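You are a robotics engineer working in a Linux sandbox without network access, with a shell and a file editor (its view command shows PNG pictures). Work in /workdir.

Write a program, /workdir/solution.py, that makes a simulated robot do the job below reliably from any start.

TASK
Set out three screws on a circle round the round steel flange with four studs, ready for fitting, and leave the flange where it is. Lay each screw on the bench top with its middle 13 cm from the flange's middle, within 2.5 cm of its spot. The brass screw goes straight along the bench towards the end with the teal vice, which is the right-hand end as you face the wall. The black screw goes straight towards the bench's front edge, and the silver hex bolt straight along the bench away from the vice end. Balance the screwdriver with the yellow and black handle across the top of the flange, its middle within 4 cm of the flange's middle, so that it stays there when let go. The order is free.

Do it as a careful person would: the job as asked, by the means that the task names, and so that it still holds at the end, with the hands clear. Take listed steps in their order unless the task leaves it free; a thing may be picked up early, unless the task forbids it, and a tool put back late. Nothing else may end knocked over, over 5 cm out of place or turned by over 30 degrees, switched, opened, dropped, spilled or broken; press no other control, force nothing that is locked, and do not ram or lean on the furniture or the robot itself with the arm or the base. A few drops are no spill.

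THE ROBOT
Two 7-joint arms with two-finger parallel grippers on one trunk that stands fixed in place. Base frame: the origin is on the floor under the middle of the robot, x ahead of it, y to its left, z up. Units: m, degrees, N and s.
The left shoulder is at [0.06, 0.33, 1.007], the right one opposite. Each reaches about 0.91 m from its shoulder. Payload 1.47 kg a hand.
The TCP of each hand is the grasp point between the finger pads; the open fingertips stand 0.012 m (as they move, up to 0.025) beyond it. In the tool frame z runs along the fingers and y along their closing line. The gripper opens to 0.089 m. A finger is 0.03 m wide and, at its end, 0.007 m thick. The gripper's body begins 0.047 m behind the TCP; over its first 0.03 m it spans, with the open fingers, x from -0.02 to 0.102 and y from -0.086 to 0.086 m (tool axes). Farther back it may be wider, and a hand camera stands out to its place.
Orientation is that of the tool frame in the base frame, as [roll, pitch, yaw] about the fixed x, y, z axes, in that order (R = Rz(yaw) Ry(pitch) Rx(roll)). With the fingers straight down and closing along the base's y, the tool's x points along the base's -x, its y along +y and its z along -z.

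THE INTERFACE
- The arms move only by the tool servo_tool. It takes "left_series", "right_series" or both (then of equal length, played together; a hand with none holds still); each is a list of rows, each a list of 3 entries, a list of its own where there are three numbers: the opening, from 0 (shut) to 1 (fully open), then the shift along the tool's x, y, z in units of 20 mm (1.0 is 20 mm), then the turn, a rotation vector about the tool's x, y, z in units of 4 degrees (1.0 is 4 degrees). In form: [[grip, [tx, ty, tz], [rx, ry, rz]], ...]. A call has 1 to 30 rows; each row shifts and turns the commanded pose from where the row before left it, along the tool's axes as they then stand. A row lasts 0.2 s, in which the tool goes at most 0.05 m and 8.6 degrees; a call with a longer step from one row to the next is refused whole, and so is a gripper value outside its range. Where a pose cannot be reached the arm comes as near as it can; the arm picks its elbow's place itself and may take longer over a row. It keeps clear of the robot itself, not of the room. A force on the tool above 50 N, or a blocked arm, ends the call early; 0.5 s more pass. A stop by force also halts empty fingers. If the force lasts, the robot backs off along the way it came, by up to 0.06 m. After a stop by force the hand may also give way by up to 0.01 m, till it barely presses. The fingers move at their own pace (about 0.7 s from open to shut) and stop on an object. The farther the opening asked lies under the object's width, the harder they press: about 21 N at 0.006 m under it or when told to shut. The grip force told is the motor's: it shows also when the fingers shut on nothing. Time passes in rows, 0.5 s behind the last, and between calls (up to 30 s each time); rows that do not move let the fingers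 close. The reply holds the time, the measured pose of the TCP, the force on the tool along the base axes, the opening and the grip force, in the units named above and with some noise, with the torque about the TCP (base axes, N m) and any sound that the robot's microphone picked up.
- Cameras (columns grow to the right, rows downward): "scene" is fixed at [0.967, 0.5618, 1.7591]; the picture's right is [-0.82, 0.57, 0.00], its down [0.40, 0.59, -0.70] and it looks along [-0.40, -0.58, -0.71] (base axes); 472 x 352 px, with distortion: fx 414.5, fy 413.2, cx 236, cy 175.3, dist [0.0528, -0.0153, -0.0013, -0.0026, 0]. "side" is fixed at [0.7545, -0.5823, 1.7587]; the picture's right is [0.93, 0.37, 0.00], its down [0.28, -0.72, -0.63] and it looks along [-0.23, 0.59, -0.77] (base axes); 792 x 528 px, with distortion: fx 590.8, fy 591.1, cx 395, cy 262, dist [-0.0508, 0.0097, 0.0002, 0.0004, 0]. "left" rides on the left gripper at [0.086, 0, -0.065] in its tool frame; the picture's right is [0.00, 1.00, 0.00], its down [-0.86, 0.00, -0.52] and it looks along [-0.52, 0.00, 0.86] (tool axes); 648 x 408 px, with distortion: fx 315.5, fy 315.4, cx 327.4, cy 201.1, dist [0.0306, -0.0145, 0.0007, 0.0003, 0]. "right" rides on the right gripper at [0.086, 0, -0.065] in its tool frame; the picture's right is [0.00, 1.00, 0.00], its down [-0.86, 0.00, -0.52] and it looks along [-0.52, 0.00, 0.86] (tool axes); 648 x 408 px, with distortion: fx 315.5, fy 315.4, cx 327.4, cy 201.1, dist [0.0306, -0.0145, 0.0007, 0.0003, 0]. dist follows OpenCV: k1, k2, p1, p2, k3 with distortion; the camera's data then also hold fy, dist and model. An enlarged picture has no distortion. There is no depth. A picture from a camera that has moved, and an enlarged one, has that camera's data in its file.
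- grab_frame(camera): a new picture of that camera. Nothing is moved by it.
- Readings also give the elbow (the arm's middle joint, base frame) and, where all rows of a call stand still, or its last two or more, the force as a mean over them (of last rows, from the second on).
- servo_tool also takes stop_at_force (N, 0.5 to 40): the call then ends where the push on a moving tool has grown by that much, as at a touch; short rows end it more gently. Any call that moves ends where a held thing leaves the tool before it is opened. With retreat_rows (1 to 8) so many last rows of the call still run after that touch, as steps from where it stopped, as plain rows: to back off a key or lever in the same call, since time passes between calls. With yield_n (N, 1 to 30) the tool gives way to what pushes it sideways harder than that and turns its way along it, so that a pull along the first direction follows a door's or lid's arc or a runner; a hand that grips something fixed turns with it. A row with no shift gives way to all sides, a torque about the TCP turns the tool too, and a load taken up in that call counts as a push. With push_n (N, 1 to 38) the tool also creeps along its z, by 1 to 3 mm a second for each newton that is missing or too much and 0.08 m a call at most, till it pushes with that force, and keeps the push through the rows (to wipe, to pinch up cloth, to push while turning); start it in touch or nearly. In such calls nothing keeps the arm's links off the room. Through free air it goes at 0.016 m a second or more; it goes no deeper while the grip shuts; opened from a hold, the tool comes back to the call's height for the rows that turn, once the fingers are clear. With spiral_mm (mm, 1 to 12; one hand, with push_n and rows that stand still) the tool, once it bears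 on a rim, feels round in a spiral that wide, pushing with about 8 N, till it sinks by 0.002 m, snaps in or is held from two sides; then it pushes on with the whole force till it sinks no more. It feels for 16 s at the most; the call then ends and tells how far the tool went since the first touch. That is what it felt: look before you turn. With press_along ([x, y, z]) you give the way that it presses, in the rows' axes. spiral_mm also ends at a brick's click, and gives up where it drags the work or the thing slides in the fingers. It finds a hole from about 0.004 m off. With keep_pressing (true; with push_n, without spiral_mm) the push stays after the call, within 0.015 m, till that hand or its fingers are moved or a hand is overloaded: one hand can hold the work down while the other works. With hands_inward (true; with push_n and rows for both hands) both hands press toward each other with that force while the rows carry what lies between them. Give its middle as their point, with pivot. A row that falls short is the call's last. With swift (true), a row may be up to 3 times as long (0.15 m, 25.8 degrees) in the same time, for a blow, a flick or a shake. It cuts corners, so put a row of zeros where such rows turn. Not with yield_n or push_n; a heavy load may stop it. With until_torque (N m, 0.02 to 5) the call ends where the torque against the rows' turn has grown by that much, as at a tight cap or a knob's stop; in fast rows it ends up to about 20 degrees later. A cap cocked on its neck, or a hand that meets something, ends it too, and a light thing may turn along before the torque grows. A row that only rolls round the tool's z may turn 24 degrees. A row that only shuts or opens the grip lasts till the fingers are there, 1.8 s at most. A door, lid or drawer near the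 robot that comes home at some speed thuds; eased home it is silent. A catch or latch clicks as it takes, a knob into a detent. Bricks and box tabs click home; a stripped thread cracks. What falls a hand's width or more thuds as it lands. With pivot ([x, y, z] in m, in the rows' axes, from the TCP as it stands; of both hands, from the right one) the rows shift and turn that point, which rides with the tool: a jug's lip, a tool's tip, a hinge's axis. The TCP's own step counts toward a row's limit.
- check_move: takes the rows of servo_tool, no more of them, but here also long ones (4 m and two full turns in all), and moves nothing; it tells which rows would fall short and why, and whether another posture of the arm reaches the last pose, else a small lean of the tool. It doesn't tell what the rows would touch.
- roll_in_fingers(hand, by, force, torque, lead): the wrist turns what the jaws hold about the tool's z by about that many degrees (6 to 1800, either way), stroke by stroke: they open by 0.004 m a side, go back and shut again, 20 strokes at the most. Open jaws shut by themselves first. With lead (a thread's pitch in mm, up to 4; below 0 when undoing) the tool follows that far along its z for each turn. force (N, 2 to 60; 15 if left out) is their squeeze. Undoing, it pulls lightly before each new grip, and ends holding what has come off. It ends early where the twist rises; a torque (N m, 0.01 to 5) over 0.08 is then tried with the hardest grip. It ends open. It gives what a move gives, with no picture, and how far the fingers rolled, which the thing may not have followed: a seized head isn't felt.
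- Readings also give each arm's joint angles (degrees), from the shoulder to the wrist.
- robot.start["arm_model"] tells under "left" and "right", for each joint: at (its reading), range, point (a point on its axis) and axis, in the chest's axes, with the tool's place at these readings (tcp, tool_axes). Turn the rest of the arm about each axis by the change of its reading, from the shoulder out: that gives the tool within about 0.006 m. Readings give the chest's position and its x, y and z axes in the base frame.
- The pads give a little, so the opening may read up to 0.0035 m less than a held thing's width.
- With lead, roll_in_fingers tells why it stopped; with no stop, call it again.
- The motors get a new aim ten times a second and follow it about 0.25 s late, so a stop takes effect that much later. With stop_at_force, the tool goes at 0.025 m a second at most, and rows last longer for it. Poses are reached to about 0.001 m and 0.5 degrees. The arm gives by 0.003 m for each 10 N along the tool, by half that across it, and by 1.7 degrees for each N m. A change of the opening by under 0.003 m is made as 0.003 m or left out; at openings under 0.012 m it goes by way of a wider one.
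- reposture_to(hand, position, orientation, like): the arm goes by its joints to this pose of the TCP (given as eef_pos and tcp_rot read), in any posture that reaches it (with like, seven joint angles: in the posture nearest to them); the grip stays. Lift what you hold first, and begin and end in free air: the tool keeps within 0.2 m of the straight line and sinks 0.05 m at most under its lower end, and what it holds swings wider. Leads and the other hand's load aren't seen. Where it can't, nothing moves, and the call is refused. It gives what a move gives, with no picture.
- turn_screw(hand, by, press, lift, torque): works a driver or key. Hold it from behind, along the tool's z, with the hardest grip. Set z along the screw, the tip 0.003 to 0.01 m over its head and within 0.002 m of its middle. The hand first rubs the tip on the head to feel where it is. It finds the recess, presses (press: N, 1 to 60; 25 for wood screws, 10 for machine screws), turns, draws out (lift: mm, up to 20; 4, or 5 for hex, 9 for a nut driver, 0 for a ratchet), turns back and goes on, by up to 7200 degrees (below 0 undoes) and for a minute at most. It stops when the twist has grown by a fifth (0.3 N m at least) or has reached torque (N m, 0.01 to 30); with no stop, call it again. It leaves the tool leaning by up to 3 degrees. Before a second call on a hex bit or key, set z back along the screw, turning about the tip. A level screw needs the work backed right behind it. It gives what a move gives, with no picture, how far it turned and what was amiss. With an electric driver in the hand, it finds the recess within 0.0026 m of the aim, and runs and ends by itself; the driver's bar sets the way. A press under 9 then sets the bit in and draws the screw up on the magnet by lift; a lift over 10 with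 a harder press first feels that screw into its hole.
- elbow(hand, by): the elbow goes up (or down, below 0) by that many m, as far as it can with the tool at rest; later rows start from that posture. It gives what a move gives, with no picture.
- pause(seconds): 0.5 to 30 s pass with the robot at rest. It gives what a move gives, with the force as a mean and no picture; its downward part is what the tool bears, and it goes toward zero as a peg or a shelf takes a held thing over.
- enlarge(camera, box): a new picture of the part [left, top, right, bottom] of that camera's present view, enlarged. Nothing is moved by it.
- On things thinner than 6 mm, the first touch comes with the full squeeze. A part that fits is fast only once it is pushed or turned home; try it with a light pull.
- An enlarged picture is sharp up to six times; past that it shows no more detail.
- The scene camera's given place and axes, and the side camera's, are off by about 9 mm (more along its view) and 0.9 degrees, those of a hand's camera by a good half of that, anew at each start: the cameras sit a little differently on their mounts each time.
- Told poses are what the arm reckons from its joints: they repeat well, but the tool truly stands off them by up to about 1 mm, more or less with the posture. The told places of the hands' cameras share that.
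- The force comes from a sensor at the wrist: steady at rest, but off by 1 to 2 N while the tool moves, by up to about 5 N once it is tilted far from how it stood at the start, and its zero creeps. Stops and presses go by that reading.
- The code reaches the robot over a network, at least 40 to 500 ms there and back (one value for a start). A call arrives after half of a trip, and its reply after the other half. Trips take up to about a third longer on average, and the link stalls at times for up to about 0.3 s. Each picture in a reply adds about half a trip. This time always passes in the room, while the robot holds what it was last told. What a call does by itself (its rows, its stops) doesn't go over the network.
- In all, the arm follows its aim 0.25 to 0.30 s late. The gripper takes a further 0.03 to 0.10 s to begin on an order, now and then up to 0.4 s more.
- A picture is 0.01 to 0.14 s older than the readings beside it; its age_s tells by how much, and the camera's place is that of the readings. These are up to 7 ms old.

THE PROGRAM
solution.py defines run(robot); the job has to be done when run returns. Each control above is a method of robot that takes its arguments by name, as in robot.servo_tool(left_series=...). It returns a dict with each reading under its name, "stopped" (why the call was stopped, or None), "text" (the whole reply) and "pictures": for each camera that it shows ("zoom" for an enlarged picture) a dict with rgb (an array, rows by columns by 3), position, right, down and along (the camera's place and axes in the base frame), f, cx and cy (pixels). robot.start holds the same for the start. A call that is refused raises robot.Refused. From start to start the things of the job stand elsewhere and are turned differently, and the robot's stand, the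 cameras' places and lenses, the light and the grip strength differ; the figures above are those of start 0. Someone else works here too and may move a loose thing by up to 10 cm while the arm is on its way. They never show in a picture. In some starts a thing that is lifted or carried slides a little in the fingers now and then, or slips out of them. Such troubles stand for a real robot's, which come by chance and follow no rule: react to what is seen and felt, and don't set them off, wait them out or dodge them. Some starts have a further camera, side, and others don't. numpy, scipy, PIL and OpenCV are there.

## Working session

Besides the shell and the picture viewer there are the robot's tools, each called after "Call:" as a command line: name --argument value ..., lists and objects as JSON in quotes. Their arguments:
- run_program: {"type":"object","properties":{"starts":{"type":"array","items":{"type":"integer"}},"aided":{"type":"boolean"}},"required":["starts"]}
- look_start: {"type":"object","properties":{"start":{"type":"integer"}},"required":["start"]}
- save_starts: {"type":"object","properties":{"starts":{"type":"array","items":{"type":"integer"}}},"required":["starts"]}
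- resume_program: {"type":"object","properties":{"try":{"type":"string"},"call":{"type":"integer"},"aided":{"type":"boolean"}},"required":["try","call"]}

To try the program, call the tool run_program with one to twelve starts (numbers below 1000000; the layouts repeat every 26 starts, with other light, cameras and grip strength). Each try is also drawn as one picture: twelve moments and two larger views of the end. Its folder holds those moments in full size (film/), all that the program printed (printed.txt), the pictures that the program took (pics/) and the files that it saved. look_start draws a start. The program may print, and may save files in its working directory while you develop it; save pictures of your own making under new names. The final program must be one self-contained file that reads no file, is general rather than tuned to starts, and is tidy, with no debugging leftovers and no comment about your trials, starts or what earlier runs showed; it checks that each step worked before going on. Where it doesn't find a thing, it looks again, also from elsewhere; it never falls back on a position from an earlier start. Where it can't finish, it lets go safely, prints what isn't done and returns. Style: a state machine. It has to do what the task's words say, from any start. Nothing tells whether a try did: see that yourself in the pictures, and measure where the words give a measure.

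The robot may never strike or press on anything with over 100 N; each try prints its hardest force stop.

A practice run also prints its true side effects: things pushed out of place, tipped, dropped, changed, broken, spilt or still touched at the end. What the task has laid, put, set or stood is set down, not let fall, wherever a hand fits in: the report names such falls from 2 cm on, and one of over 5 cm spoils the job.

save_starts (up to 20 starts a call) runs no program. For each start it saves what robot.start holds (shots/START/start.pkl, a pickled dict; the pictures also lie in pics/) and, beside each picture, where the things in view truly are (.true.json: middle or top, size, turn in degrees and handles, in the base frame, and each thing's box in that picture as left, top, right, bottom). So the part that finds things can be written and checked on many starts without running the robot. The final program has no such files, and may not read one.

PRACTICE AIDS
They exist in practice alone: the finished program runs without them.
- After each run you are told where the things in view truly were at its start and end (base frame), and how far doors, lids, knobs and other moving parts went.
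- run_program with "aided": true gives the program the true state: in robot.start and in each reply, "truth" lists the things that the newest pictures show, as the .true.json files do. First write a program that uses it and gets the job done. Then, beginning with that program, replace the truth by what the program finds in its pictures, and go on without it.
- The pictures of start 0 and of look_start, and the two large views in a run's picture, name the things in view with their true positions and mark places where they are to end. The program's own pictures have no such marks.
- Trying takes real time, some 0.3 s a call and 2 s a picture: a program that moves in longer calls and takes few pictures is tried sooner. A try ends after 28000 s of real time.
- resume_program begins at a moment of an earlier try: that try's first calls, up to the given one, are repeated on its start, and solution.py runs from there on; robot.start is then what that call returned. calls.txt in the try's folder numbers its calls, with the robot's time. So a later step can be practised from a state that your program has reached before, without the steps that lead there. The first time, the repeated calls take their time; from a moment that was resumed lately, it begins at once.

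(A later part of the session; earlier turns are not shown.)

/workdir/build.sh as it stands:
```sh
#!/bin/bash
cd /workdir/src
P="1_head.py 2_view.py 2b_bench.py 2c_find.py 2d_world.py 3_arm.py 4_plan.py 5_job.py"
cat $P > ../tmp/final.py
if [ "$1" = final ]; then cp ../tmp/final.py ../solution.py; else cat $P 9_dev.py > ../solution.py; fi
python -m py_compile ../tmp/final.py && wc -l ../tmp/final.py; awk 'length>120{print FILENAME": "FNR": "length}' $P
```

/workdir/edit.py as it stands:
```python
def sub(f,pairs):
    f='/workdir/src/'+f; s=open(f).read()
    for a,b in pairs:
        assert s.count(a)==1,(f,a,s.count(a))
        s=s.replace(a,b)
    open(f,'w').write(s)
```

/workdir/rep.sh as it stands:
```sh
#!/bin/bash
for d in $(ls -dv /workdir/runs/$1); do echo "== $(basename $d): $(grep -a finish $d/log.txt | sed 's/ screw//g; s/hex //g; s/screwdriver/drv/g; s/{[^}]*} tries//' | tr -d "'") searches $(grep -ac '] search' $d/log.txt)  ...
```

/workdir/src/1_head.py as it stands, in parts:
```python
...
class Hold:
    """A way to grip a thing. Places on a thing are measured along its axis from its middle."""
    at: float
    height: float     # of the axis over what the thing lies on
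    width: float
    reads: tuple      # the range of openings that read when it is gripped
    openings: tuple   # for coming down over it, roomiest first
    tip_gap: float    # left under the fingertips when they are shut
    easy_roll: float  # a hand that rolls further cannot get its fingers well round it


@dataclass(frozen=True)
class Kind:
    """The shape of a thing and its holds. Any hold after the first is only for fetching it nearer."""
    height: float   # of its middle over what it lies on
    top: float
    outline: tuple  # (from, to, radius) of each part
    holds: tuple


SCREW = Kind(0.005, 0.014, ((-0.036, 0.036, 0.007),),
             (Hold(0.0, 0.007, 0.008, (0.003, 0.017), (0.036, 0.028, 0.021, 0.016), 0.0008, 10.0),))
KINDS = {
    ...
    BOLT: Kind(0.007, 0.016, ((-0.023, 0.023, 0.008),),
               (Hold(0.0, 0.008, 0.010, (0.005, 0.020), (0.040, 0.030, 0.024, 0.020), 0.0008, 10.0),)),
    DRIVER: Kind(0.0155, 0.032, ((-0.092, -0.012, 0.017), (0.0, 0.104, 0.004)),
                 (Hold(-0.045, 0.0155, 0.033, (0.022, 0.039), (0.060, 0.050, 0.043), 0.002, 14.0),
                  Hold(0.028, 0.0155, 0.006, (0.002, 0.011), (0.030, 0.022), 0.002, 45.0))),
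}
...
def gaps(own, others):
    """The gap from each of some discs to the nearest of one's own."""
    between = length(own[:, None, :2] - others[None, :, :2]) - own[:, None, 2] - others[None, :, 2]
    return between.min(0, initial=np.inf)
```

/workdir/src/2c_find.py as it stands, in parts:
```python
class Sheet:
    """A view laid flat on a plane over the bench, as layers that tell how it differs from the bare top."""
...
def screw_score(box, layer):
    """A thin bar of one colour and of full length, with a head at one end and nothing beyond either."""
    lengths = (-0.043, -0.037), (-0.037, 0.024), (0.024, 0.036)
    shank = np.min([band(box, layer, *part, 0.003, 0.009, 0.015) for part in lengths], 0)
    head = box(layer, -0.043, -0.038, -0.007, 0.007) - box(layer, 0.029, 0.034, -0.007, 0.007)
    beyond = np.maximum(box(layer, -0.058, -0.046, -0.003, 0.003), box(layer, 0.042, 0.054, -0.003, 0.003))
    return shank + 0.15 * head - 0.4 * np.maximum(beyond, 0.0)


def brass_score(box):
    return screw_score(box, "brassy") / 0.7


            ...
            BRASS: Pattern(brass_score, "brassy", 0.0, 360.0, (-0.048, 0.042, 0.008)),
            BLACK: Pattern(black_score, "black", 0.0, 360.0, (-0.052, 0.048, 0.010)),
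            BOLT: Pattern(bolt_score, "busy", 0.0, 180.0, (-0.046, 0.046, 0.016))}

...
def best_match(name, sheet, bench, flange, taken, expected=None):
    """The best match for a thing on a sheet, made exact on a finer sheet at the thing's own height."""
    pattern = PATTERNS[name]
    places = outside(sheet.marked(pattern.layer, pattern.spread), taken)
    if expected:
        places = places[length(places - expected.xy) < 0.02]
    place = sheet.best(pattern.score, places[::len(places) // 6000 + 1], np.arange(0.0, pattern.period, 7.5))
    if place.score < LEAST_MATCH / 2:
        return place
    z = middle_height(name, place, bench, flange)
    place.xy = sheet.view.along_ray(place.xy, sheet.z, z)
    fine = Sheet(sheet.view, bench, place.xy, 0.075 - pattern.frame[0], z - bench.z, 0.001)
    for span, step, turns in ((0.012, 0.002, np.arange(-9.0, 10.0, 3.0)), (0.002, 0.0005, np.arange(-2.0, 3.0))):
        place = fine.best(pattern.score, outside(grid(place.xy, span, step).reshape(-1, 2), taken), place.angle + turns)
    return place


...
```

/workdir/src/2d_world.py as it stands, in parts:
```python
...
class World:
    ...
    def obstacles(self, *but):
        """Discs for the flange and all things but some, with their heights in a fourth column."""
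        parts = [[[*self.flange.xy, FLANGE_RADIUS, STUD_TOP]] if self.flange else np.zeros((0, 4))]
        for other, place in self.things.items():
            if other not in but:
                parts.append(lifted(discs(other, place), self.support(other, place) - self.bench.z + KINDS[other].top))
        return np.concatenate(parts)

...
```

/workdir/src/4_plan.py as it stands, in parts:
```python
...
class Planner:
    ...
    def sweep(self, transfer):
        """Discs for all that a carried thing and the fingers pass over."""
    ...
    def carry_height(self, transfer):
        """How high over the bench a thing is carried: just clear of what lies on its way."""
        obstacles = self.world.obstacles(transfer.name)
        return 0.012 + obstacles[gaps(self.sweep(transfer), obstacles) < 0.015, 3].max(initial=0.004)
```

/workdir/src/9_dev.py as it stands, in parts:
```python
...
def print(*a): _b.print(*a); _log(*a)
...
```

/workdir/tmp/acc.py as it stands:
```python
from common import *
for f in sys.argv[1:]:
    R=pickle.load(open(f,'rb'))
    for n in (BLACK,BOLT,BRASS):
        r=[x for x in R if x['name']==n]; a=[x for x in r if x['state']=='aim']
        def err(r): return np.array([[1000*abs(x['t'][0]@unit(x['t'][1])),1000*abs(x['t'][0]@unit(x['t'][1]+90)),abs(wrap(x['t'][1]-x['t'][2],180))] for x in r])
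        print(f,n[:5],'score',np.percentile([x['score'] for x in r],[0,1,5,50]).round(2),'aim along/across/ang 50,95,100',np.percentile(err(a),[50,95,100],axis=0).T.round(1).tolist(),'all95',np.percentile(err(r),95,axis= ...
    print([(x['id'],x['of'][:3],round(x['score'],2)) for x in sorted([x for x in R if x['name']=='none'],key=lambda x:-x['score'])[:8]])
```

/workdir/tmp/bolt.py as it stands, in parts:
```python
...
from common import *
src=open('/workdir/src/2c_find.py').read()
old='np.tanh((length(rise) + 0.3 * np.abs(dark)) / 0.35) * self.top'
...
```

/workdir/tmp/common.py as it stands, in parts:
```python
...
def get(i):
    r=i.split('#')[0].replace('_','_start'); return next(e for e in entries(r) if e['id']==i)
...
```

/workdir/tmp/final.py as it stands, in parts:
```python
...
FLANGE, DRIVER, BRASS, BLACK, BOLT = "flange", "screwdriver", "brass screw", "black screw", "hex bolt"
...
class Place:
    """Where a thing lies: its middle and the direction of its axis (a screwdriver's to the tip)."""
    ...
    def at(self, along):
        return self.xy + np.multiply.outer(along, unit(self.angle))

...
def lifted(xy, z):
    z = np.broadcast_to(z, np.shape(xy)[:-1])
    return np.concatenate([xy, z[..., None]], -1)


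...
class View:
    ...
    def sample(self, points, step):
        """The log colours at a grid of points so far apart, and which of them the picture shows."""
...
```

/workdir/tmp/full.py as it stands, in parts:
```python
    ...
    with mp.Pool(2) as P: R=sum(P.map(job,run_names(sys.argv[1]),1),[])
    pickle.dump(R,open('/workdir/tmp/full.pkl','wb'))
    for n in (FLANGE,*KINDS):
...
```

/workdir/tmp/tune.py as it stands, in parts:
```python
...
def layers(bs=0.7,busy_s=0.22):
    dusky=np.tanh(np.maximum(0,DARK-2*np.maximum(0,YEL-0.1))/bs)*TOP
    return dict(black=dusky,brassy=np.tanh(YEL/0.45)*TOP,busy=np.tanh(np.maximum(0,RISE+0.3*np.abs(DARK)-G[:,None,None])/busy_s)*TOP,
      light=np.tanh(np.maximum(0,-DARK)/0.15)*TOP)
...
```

View /workdir/tmp/a.png

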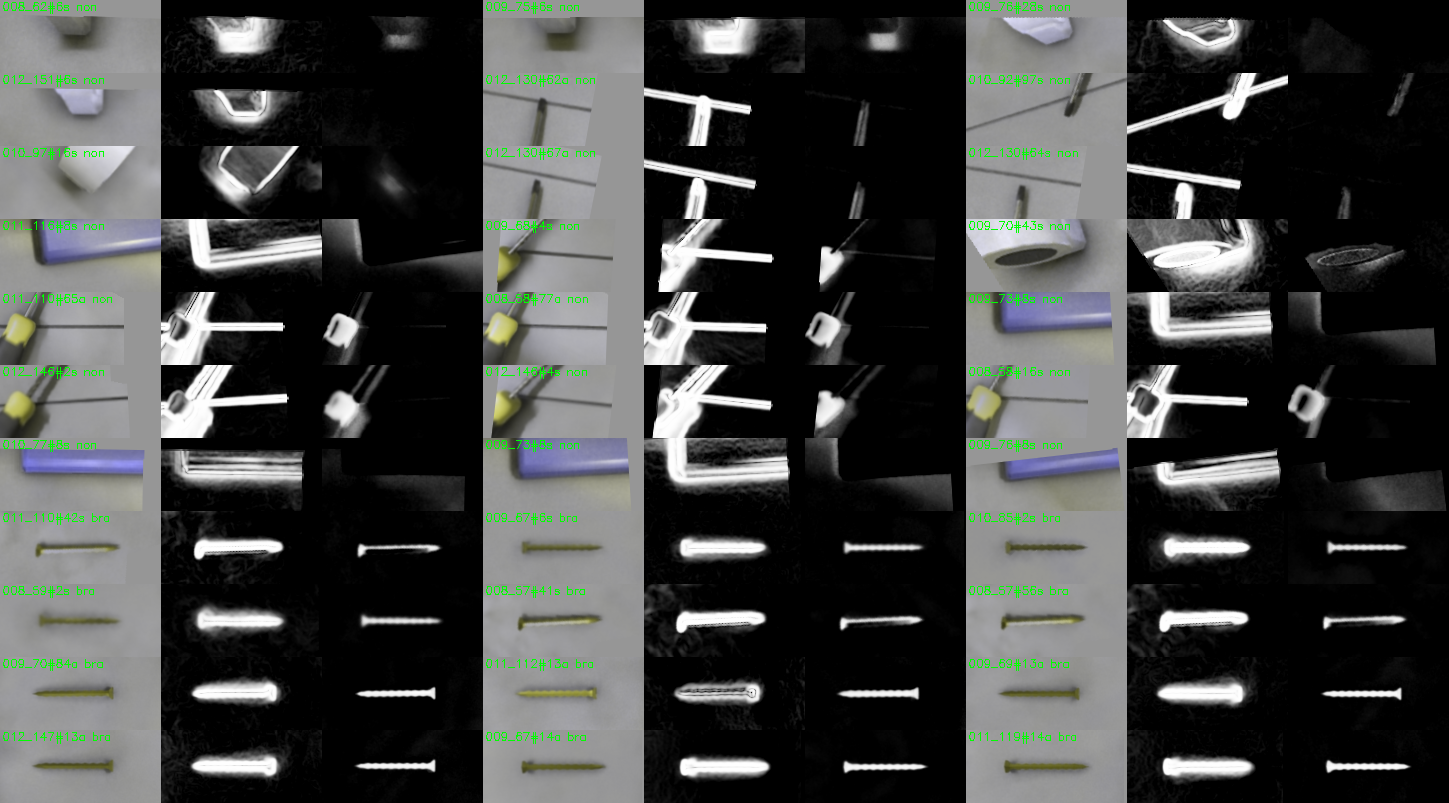

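```bash
cd /workdir; python - <<'E'
from edit import sub
sub('2c_find.py',[
("0.15 * head - 0.4 * np.maximum(beyond, 0.0)","0.2 * head - 0.7 * np.maximum(beyond, 0.0)"),
("(-0.046, 0.046, 0.016))}","(-0.046, 0.046, 0.026))}"),
("(-0.052, 0.048, 0.010))","(-0.054, 0.05, 0.014))"),
("""    for span, step, turns in ((0.012, 0.002, np.arange(-9.0, 10.0, 3.0)), (0.002, 0.0005, np.arange(-2.0, 3.0))):
""","""    both_ways = np.add.outer([0.0, 180.0], np.arange(-9.0, 10.0, 3.0)).ravel()
    for span, step, turns in ((0.012, 0.002, both_ways), (0.002, 0.0005, np.arange(-2.0, 3.0))):
"""),
])
E
cd tmp; mv patches.pkl patches1.pkl; python mkp.py '007_* 008_* 009_* 010_* 011_* 012_*' patches.pkl; python tune.py; python acc.py patches.pkl
```

```text
Counter({'black screw': 488, 'brass screw': 486, 'hex bolt': 393, 'none': 164})
black: median 1.128 true pct [0.63 0.72 0.83 0.96] hex b [0.18 0.29 0.34 0.4 ] brass [0.21 0.43 0.52 0.58] none [0.04 0.47 0.53 0.59]
     low [('012_151#39a', 0.63), ('012_151#29a', 0.65), ('012_151#34a', 0.65), ('007_0#10s', 0.67), ('012_151#99s', 0.67)]
     high [('011_116#8s', 'non', 0.59), ('009_70#8s', 'bra', 0.58), ('008_57#106s', 'bra', 0.55), ('008_58#8s', 'bra', 0.54), ('009_68#4s', 'non', 0.53)]
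bolt: median 1.203 true pct [0.63 0.68 0.78 0.91] black [0.13 0.26 0.3  0.37] brass [0.08 0.23 0.28 0.32] none [0.32 0.34 0.39 0.46]
     low [('008_63#17s', 0.63), ('010_77#2s', 0.65), ('012_155#10s', 0.68), ('010_77#46a', 0.68), ('010_77#10s', 0.68)]
     high [('012_130#62a', 'non', 0.46), ('010_92#97s', 'non', 0.4), ('010_97#16s', 'non', 0.38), ('012_151#29a', 'bla', 0.37), ('012_151#34a', 'bla', 0.37)]
brass: median 1.117 true pct [0.61 0.76 0.82 0.92] black [0.03 0.12 0.17 0.21] hex b [0.03 0.09 0.12 0.18] none [0.01 0.09 0.12 0.18]
     low [('011_110#42s', 0.61), ('009_67#6s', 0.69), ('010_85#2s', 0.71), ('008_59#2s', 0.72), ('008_57#41s', 0.75)]
     high [('008_57#60a', 'bla', 0.21), ('010_77#46a', 'bla', 0.19), ('008_61#109a', 'bla', 0.19), ('009_70#43s', 'non', 0.18), ('008_57#91s', 'bla', 0.18)]
patches.pkl black score [0.7  0.78 0.9  1.08] aim along/across/ang 50,95,100 [[1.2, 2.6, 3.2], [1.1, 3.6, 6.1], [0.0, 2.0, 4.0]] all95 [4.3 5.  2.5]
patches.pkl hex b score [0.74 0.81 0.93 1.2 ] aim along/across/ang 50,95,100 [[1.1, 3.1, 3.5], [1.4, 6.0, 8.1], [1.0, 5.0, 7.5]] all95 [4.9 8.5 7. ]
patches.pkl brass score [0.63 0.81 0.87 1.07] aim along/across/ang 50,95,100 [[1.6, 3.7, 4.0], [0.7, 2.2, 3.4], [0.0, 1.0, 2.0]] all95 [4.2 3.7 3. ]
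[('011_116#8', 'bla', 0.65), ('011_110#65', 'bla', 0.58), ('009_68#4', 'bla', 0.58), ('009_75#4', 'bla', 0.57), ('008_58#77', 'bla', 0.56), ('012_146#4', 'bla', 0.53), ('011_110#4', 'bla', 0.52), ('008_58#16', 'bla', 0.51)]
```

```bash
cd /workdir; python - <<'E'
from edit import sub
sub('2c_find.py',[('screw_score(box, "brassy") / 0.7','screw_score(box, "brassy") / 0.6')])
sub('1_head.py',[
('''    easy_roll: float  # a hand that rolls further cannot get its fingers well round it
''','''    easy_roll: float  # a hand that rolls further cannot get its fingers well round it
    lift: float       # for carrying it over the bare bench
'''),
("(0.036, 0.028, 0.021, 0.016), 0.0008, 10.0),","(0.036, 0.028, 0.021, 0.016), 0.0008, 10.0, 0.016),"),
("(0.040, 0.030, 0.024, 0.020), 0.0008, 10.0),","(0.040, 0.030, 0.024, 0.020), 0.0008, 10.0, 0.016),"),
("(0.060, 0.050, 0.043), 0.002, 14.0)","(0.060, 0.050, 0.043), 0.002, 14.0, 0.016)"),
("(0.030, 0.022), 0.002, 45.0)","(0.030, 0.022), 0.002, 45.0, 0.003)"),
("Any hold after the first is only for fetching it nearer.","Any hold after the first is only for drawing it nearer."),
])
sub('4_plan.py',[
("return 0.012 + obstacles[gaps(self.sweep(transfer), obstacles) < 0.015, 3].max(initial=0.004)","tops = obstacles[gaps(self.sweep(transfer), obstacles) < 0.015, 3]\n        return np.max(tops + 0.012, initial=transfer.hold.lift)"),
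])
E
./build.sh; cd tmp; python - <<'E'
import pickle,collections
for f in ('patches1.pkl','patches.pkl'):
    R=pickle.load(open(f,'rb')); print(collections.Counter((r['name'][:5],r['state']) for r in R if r['name']!='none'))
E
python full.py '009_* 010_* 011_* 012_*'
```

```text
1236 ../tmp/final.py
Counter({('brass', 'search'): 333, ('black', 'search'): 325, ('hex b', 'search'): 277, ('black', 'survey'): 102, ('brass', 'survey'): 93, ('hex b', 'survey'): 89, ('black', 'aim'): 77, ('hex b', 'aim'): 65, ('brass', 'aim'): 60})
Counter({('brass', 'search'): 333, ('black', 'search'): 312, ('hex b', 'search'): 244, ('black', 'survey'): 100, ('brass', 'survey'): 93, ('hex b', 'survey'): 87, ('black', 'aim'): 76, ('hex b', 'aim'): 62, ('brass', 'aim'): 60})
== flange: visible 316 pct [0.58 0.62 0.7  0.77 0.89] err [ 2.   4.2 14.6] aim err [0. 0. 0.]
   low : 012_150#79s=0.56 009_73#75s=0.56 009_73#73s=0.57 011_110#97s=0.57 011_110#95s=0.58 011_119#74s=0.58 009_68#91s=0.59 011_116#86s=0.59 009_69#73s=0.59 011_106#105s=0.61
   false(0): 
== brass screw: visible 344 pct [0.98 1.01 1.16 1.25 1.44] err [2.6 5.5 7.2] aim err [2.2 3.8 4. ]
   low : 009_67#6s=0.86 010_85#2s=0.87 010_85#19a=0.95 011_110#6s=0.97 010_102#6s=0.98 009_71#2s=0.99 012_149#2s=0.99 012_151#6s=0.99 009_71#19a=0.99 010_78#6s=0.99
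   false(4): 009_70#145s=0.60 009_70#52s=0.54 011_116#10s=0.44 009_73#45a=0.43
== black screw: visible 348 pct [0.81 0.93 1.04 1.08 1.26] err [ 2.5  5.8 10.1] aim err [1.8 3.6 6.1]
   low : 012_151#29a=0.00 012_151#39a=0.70 012_151#34a=0.73 012_151#6s=0.79 011_119#74s=0.83 012_130#79s=0.83 010_77#30a=0.85 012_151#31s=0.86 012_151#36s=0.87 012_151#8s=0.87
   false(14): 009_70#196s=0.71 011_110#65a=0.58 009_68#4s=0.58 009_75#4s=0.57 011_110#4s=0.52 012_146#2s=0.51 009_75#63a=0.47 010_92#97s=0.47 012_130#62a=0.46 010_85#2s=0.45
== hex bolt: visible 263 pct [0.48 0.92 1.09 1.2  1.44] err [ 4.5  9.8 14.9] aim err [2.2 7.4 8.6]
   low : 009_69#25s=0.00 009_69#40s=0.00 009_70#16s=0.00 010_77#2s=0.77 012_155#10s=0.80 010_77#46a=0.80 009_72#2s=0.83 011_114#2s=0.87 012_151#2s=0.89 009_76#78s=0.90
   false(19): 009_70#160s=0.93 009_70#14s=0.82 012_151#29a=0.79 009_70#52s=0.79 009_70#166s=0.78 009_76#10s=0.64 012_152#4s=0.62 012_146#4s=0.61 009_68#4s=0.59 010_102#10s=0.58
== screwdriver: visible 232 pct [0.81 1.04 1.29 1.41 1.57] err [ 2.5  5.7 11.6] aim err [2.3 5.  5.7]
   low : 011_109#48a=0.68 011_106#105s=0.79 009_68#60a=0.79 011_119#4s=0.85 011_105#61a=0.87 011_109#66s=0.88 011_106#107s=0.88 010_96#73s=0.89 011_115#2s=0.92 010_96#76a=0.96
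   false(4): 011_105#4s=1.08 009_71#117s=0.50 009_71#89s=0.49 009_71#99s=0.43
hints true [0.2  0.3  0.41 0.52 0.71] false [('011_109#6', np.float64(0.43)), ('012_153#2', np.float64(0.43)), ('010_87#6', np.float64(0.42)), ('011_105#6', np.float64(0.4)), ('009_65#6', np.float64(0.37)), ('009_74#76', np.float64(0.34))]
```

Call:
run_program --starts '[170,196,222,248,151,163]' --aided true

```text
start 170: the program ran to its end; ended at 196 s after 98 calls; force stops 0; side effects: none; picture: runs/013_start170/film.png
truly, at the start (base frame, m): eighty millimetre brass screw middle [0.251, -0.61, 0.947], turned 135.0 degrees; window workbench top [0.707, -0.424, 0.94], turned 135.0 degrees; eighty millimetre black screw middle [0.289, -0.514, 0.947], turned 135.0 degrees; sixty millimetre hex bolt middle [0.527, -0.292, 0.948], turned 135.0 degrees; flat screwdriver middle [0.824, -0.129, 0.955], turned -87.0 degrees; blank flange middle [0.488, -0.584, 0.955], turned 135.0 degrees
truly, at the end (base frame, m): eighty millimetre brass screw middle [0.393, -0.674, 0.947], turned 135.0 degrees; window workbench top [0.707, -0.424, 0.94], turned 135.0 degrees; eighty millimetre black screw middle [0.393, -0.495, 0.946], turned -175.0 degrees; sixty millimetre hex bolt middle [0.577, -0.495, 0.947], turned 165.0 degrees; flat screwdriver middle [0.481, -0.575, 0.971], turned 132.0 degrees; blank flange middle [0.488, -0.584, 0.955], turned 135.0 degrees; tape measure middle [0.421, -0.852, 0.978], turned 135.0 degrees

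start 196: the program ran to its end; ended at 185 s after 99 calls; force stops 0; side effects: none; picture: runs/013_start196/film.png
truly, at the start (base frame, m): eighty millimetre brass screw middle [0.251, -0.61, 0.947], turned 135.0 degrees; window workbench top [0.707, -0.424, 0.94], turned 135.0 degrees; eighty millimetre black screw middle [0.289, -0.514, 0.947], turned 135.0 degrees; sixty millimetre hex bolt middle [0.527, -0.292, 0.948], turned 135.0 degrees; flat screwdriver middle [0.824, -0.129, 0.955], turned -87.0 degrees; blank flange middle [0.488, -0.584, 0.955], turned 135.0 degrees; tape measure middle [0.421, -0.852, 0.978], turned 135.0 degrees
truly, at the end (base frame, m): eighty millimetre brass screw middle [0.393, -0.668, 0.946], turned 134.0 degrees; window workbench top [0.707, -0.424, 0.94], turned 135.0 degrees; eighty millimetre black screw middle [0.396, -0.487, 0.946], turned -176.0 degrees; sixty millimetre hex bolt middle [0.581, -0.49, 0.948], turned 164.0 degrees; flat screwdriver middle [0.483, -0.575, 0.971], turned 135.0 degrees; blank flange middle [0.488, -0.584, 0.955], turned 135.0 degrees; tape measure middle [0.421, -0.852, 0.978], turned 135.0 degrees

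start 222: the program ran to its end; ended at 190 s after 99 calls; force stops 0; side effects: none; picture: runs/013_start222/film.png
truly, at the start (base frame, m): eighty millimetre brass screw middle [0.251, -0.61, 0.947], turned 135.0 degrees; window workbench top [0.707, -0.424, 0.94], turned 135.0 degrees; eighty millimetre black screw middle [0.289, -0.514, 0.947], turned 135.0 degrees; sixty millimetre hex bolt middle [0.527, -0.292, 0.948], turned 135.0 degrees; flat screwdriver middle [0.824, -0.129, 0.955], turned -87.0 degrees; blank flange middle [0.488, -0.584, 0.955], turned 135.0 degrees
truly, at the end (base frame, m): eighty millimetre brass screw middle [0.393, -0.681, 0.946], turned 135.0 degrees; window workbench top [0.707, -0.424, 0.94], turned 135.0 degrees; eighty millimetre black screw middle [0.395, -0.496, 0.946], turned -175.0 degrees; sixty millimetre hex bolt middle [0.577, -0.491, 0.947], turned 167.0 degrees; flat screwdriver middle [0.481, -0.577, 0.971], turned 133.0 degrees; blank flange middle [0.488, -0.584, 0.955], turned 135.0 degrees; tape measure middle [0.421, -0.852, 0.978], turned 135.0 degrees

start 248: the program ran to its end; ended at 246 s after 112 calls; force stops 0; side effects: none; picture: runs/013_start248/film.png
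truly, at the start (base frame, m): eighty millimetre brass screw middle [0.251, -0.61, 0.947], turned 135.0 degrees; window workbench top [0.707, -0.424, 0.94], turned 135.0 degrees; eighty millimetre black screw middle [0.289, -0.514, 0.947], turned 135.0 degrees; sixty millimetre hex bolt middle [0.527, -0.292, 0.948], turned 135.0 degrees; flat screwdriver middle [0.824, -0.129, 0.955], turned -87.0 degrees; blank flange middle [0.488, -0.584, 0.955], turned 135.0 degrees; tape measure middle [0.421, -0.852, 0.978], turned 135.0 degrees
truly, at the end (base frame, m): eighty millimetre brass screw middle [0.397, -0.675, 0.947], turned 135.0 degrees; window workbench top [0.707, -0.424, 0.94], turned 135.0 degrees; eighty millimetre black screw middle [0.397, -0.492, 0.947], turned -175.0 degrees; sixty millimetre hex bolt middle [0.581, -0.489, 0.947], turned 167.0 degrees; flat screwdriver middle [0.481, -0.576, 0.971], turned 134.0 degrees; blank flange middle [0.488, -0.584, 0.955], turned 135.0 degrees; tape measure middle [0.421, -0.852, 0.978], turned 135.0 degrees

start 151: the program ran to its end; ended at 158 s after 81 calls; force stops 0; side effects: none; picture: runs/013_start151/film.png
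truly, at the start (base frame, m): eighty millimetre brass screw middle [0.54, -0.265, 0.947], turned 180.0 degrees; window workbench top [0.75, 0.3, 0.94], turned 180.0 degrees; eighty millimetre black screw middle [0.526, -0.181, 0.947], turned 180.0 degrees; sixty millimetre hex bolt middle [0.535, 0.162, 0.948], turned 180.0 degrees; flat screwdriver middle [0.588, 0.253, 0.955], turned 166.0 degrees; blank flange middle [0.731, -0.061, 0.955], turned 180.0 degrees
truly, at the end (base frame, m): eighty millimetre brass screw middle [0.733, -0.186, 0.946], turned -170.0 degrees; window workbench top [0.75, 0.3, 0.94], turned 180.0 degrees; eighty millimetre black screw middle [0.607, -0.064, 0.946], turned -130.0 degrees; sixty millimetre hex bolt middle [0.732, 0.071, 0.947], turned 161.0 degrees; flat screwdriver middle [0.715, -0.062, 0.971], turned -180.0 degrees; blank flange middle [0.731, -0.061, 0.955], turned 180.0 degrees
truly, parts that move: vice jaw slides from 0 (shut) to 80 (open) mm: 32 at the start, 32 to 32 on the way, 32 at the end

start 163: the program ran to its end; ended at 181 s after 95 calls; force stops 0; side effects: none; picture: runs/013_start163/film.png
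truly, at the start (base frame, m): eighty millimetre brass screw middle [0.547, 0.183, 0.947], turned -135.0 degrees; window workbench top [0.318, 0.742, 0.94], turned -135.0 degrees; eighty millimetre black screw middle [0.41, 0.32, 0.947], turned -135.0 degrees; sixty millimetre hex bolt middle [0.106, 0.587, 0.948], turned -135.0 degrees; flat screwdriver middle [0.248, 0.855, 0.955], turned 115.0 degrees; blank flange middle [0.317, 0.53, 0.955], turned -135.0 degrees; tape measure middle [0.789, 0.413, 0.978], turned -135.0 degrees
truly, at the end (base frame, m): eighty millimetre brass screw middle [0.408, 0.443, 0.946], turned -166.0 degrees; window workbench top [0.318, 0.742, 0.94], turned -135.0 degrees; eighty millimetre black screw middle [0.225, 0.443, 0.946], turned 175.0 degrees; sixty millimetre hex bolt middle [0.224, 0.623, 0.947], turned -116.0 degrees; flat screwdriver middle [0.331, 0.542, 0.971], turned 44.0 degrees; blank flange middle [0.317, 0.53, 0.955], turned -135.0 degrees
truly, parts that move: vice handle turns from 0 (shut) to 4800 (open) degrees: 1920 at the start, 1920 to 1920 on the way, 1920 at the end
```

```bash
cd /workdir; ./rep.sh '013_*' | grep -v "check:"; for s in 170 196 222 248; do grep -aA60 "approach screwd" runs/013_start$s/log.txt | grep -aE "approach|truth|carry|STOPPED|withdraw" | cut -c1-130 | head -9; done
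```

```text
== 013_start151: [152s #80] finish  {brass: 1, black: 1, bolt: 1, drv: 1} searches 8 RESULT bra 5 bla 7 hex 2 scr 16 z 0.971
      WRONG search hex bolt [0.549 0.156] 6 1.08 [0.535, 0.162, 0.948] 180.0
      WRONG search hex bolt [0.549 0.157] 4 1.12 [0.535, 0.162, 0.948] 180.0
      WRONG search hex bolt [0.55  0.156] 6 1.07 [0.535, 0.162, 0.948] 180.0
== 013_start163: [178s #94] finish  {brass: 1, black: 1, bolt: 1, drv: 2} searches 11 RESULT bra 5 bla 5 hex 2 scr 18 z 0.971
== 013_start170: [194s #97] finish  {brass: 1, black: 1, bolt: 1, drv: 2} searches 11 RESULT bra 4 bla 4 hex 4 scr 11 z 0.971
== 013_start196: [182s #98] finish  {brass: 1, black: 1, bolt: 1, drv: 2} searches 10 RESULT bra 9 bla 5 hex 2 scr 10 z 0.971
== 013_start222: [188s #98] finish  {brass: 1, black: 1, bolt: 1, drv: 2} searches 11 RESULT bra 6 bla 4 hex 3 scr 10 z 0.971
      WRONG search hex bolt [ 0.527 -0.291] 146 1.1 [0.527, -0.292, 0.948] 135.0
== 013_start248: [243s #111] finish  {brass: 1, black: 1, bolt: 1, drv: 3} searches 13 RESULT bra 1 bla 1 hex 3 scr 11 z 0.971
      STOPPED stopped in row 4 (right hand): the held thing left the tool; the commanded pose is now the measured one
[118s #62] approach screwdriver right at 0.028 facing 180.0 tilt 15.0 roll -30.0 -> [ 0.664 -0.196] 195 final False
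[140s #71] carry open 0.006 h 0.003 z 0.9391
      truth 146.2 servo screwdriver [0.825, -0.128, 0.959] -> [0.669, -0.195, 0.958] -162.0 0
      truth 147.8 servo screwdriver [0.669, -0.195, 0.958] -> [0.67, -0.198, 0.955] -162.0 1
[149s #75] withdraw open 0.0156 dz -0.0007 at [ 0.665 -0.197]
[160s #81] approach screwdriver right at -0.045 facing 180.0 tilt 15.0 roll 0.0 -> [ 0.48  -0.575] 134 final True
[176s #88] carry open 0.0331 h 0.042 z 0.9407
      truth 177.8 servo screwdriver [0.67, -0.197, 0.955] -> [0.67, -0.197, 0.998] -165.0 1
      truth 182.4 servo screwdriver [0.67, -0.197, 0.998] -> [0.481, -0.575, 0.996] 132.0 0
[109s #62] approach screwdriver right at 0.028 facing 180.0 tilt 20.0 roll -30.0 -> [ 0.669 -0.195] 194 final False
[132s #72] carry open 0.0061 h 0.003 z 0.9378
      truth 137.3 servo screwdriver [0.825, -0.129, 0.957] -> [0.67, -0.197, 0.958] -161.0 1
[140s #76] withdraw open 0.0155 dz 0.0004 at [ 0.67  -0.197]
[150s #82] approach screwdriver right at -0.045 facing 180.0 tilt 15.0 roll 0.0 -> [ 0.481 -0.573] 136 final True
[166s #89] carry open 0.0332 h 0.042 z 0.9399
      truth 167.9 servo screwdriver [0.672, -0.198, 0.956] -> [0.672, -0.198, 0.998] -162.0 0
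      truth 172.4 servo screwdriver [0.672, -0.198, 0.998] -> [0.483, -0.575, 0.994] 135.0 3
      truth 175.8 servo screwdriver [0.483, -0.575, 0.994] -> [0.483, -0.575, 0.972] 135.0 3
[113s #63] approach screwdriver right at 0.028 facing 180.0 tilt 15.0 roll -30.0 -> [ 0.665 -0.195] 195 final False
[136s #72] carry open 0.0061 h 0.003 z 0.9389
      truth 140.6 servo screwdriver [0.827, -0.128, 0.956] -> [0.67, -0.199, 0.957] -164.0 2
[144s #76] withdraw open 0.0156 dz -0.0001 at [ 0.666 -0.198]
[154s #82] approach screwdriver right at -0.045 facing 180.0 tilt 15.0 roll 0.0 -> [ 0.479 -0.575] 134 final True
[170s #89] carry open 0.0333 h 0.042 z 0.9409
      truth 171.3 servo screwdriver [0.67, -0.201, 0.955] -> [0.67, -0.201, 0.997] -164.0 0
      truth 175.8 servo screwdriver [0.67, -0.201, 0.997] -> [0.481, -0.577, 0.999] 133.0 1
      truth 179.8 servo screwdriver [0.481, -0.577, 0.999] -> [0.481, -0.577, 0.972] 133.0 1
[131s #62] approach screwdriver right at 0.028 facing 180.0 tilt 20.0 roll -30.0 -> [ 0.666 -0.196] 196 final False
[156s #71] carry open 0.006 h 0.003 z 0.9391
      truth 161.7 servo screwdriver [0.823, -0.128, 0.958] -> [0.667, -0.2, 0.957] -163.0 1
[165s #75] withdraw open 0.0156 dz 0.0007 at [ 0.667 -0.199]
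[176s #81] approach screwdriver right at -0.045 facing 180.0 tilt 15.0 roll 0.0 -> [ 0.478 -0.572] 134 final True
[194s #88] carry open 0.0324 h 0.042 z 0.9409
      STOPPED stopped in row 4 (right hand): the held thing left the tool; the commanded pose is now the measured one
      truth 195.9 servo screwdriver [0.668, -0.2, 0.956] -> [0.677, -0.203, 0.955] -162.0 0
[196s #89] withdraw open 0.0 dz 0.0419 at [ 0.665 -0.2  ]
```

```bash
cd /workdir/tmp; cat > fv.py <<'E'
from common import *
R=pickle.load(open('full.pkl','rb')); ims=[]
for a in sys.argv[1:]:
    i,n=a.split(':'); n={'d':DRIVER,'k':BLACK,'h':BOLT,'b':BRASS}[n]; e=get(i)
    x=next(x for x in R if x['id']==i and x['name']==n); p=Place(*x['p']) if x['p'] else e['T'][n]
    s=Sheet(e['view'],e['bench'],p.xy,0.09,0.007,0.001); col,_=e['view'].sample(lifted(s.points,s.z),0.001)
    im=np.hstack([np.clip(np.exp(col)-10,0,255).astype(np.uint8)[...,::-1],np.repeat(np.clip(s.layers['busy']*255,0,255).astype(np.uint8)[...,None],3,2)]).copy()
    for k in (-0.04,0.04): cv2.circle(im,tuple(int(v) for v in 90+(p.at(k)-p.xy)*1000),2,(0,0,255),-1)
    cv2.putText(im,f"{a} {x['score']:.2f}",(2,12),0,0.45,(0,255,0),1); ims.append(im); print(a,p.xy.round(2),e['T'].get(n))
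while len(ims)%4: ims.append(0*ims[0])
cv2.imwrite('a.png',np.vstack([np.hstack(ims[i:i+4]) for i in range(0,len(ims),4)]))
E
python fv.py 009_70#160:h 009_70#14:h 012_151#29:h 009_70#52:h 009_70#166:h 009_76#10:h 012_152#4:h 012_146#4:h 009_69#25:h 009_69#40:h 009_70#16:h 009_70#196:k 009_70#145:b 009_70#52:b 010_102#10:h 011_109#48:d
```

```text
009_70#160:h [0.64 0.34] Place(xy=array([0.682, 0.179]), angle=171.0, score=0.0)
009_70#14:h [0.64 0.34] Place(xy=array([0.53 , 0.153]), angle=180.0, score=0.0)
012_151#29:h [ 0.54 -0.18] Place(xy=array([0.535, 0.162]), angle=180.0, score=0.0)
009_70#52:h [0.64 0.35] Place(xy=array([0.53 , 0.153]), angle=180.0, score=0.0)
009_70#166:h [0.64 0.35] Place(xy=array([0.682, 0.179]), angle=171.0, score=0.0)
009_76#10:h [ 0.54 -0.18] Place(xy=array([0.486, 0.151]), angle=180.0, score=0.0)
012_152#4:h [0.59 0.26] Place(xy=array([0.612, 0.   ]), angle=180.0, score=0.0)
012_146#4:h [0.58 0.46] Place(xy=array([ 0.63 , -0.011]), angle=180.0, score=0.0)
009_69#25:h [0.53 0.14] Place(xy=array([0.527, 0.139]), angle=180.0, score=0.0)
009_69#40:h [0.53 0.14] Place(xy=array([0.527, 0.139]), angle=180.0, score=0.0)
009_70#16:h [0.53 0.15] Place(xy=array([0.53 , 0.153]), angle=180.0, score=0.0)
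009_70#196:k [0.53 0.3 ] Place(xy=array([0.549, 0.048]), angle=-130.0, score=0.0)
009_70#145:b [0.57 0.33] Place(xy=array([ 0.681, -0.076]), angle=-160.0, score=0.0)
009_70#52:b [0.57 0.32] Place(xy=array([ 0.573, -0.313]), angle=180.0, score=0.0)
010_102#10:h [ 0.54 -0.18] Place(xy=array([0.486, 0.151]), angle=-180.0, score=0.0)
011_109#48:d [0.58 0.29] Place(xy=array([0.579, 0.295]), angle=-165.0, score=0.0)
```

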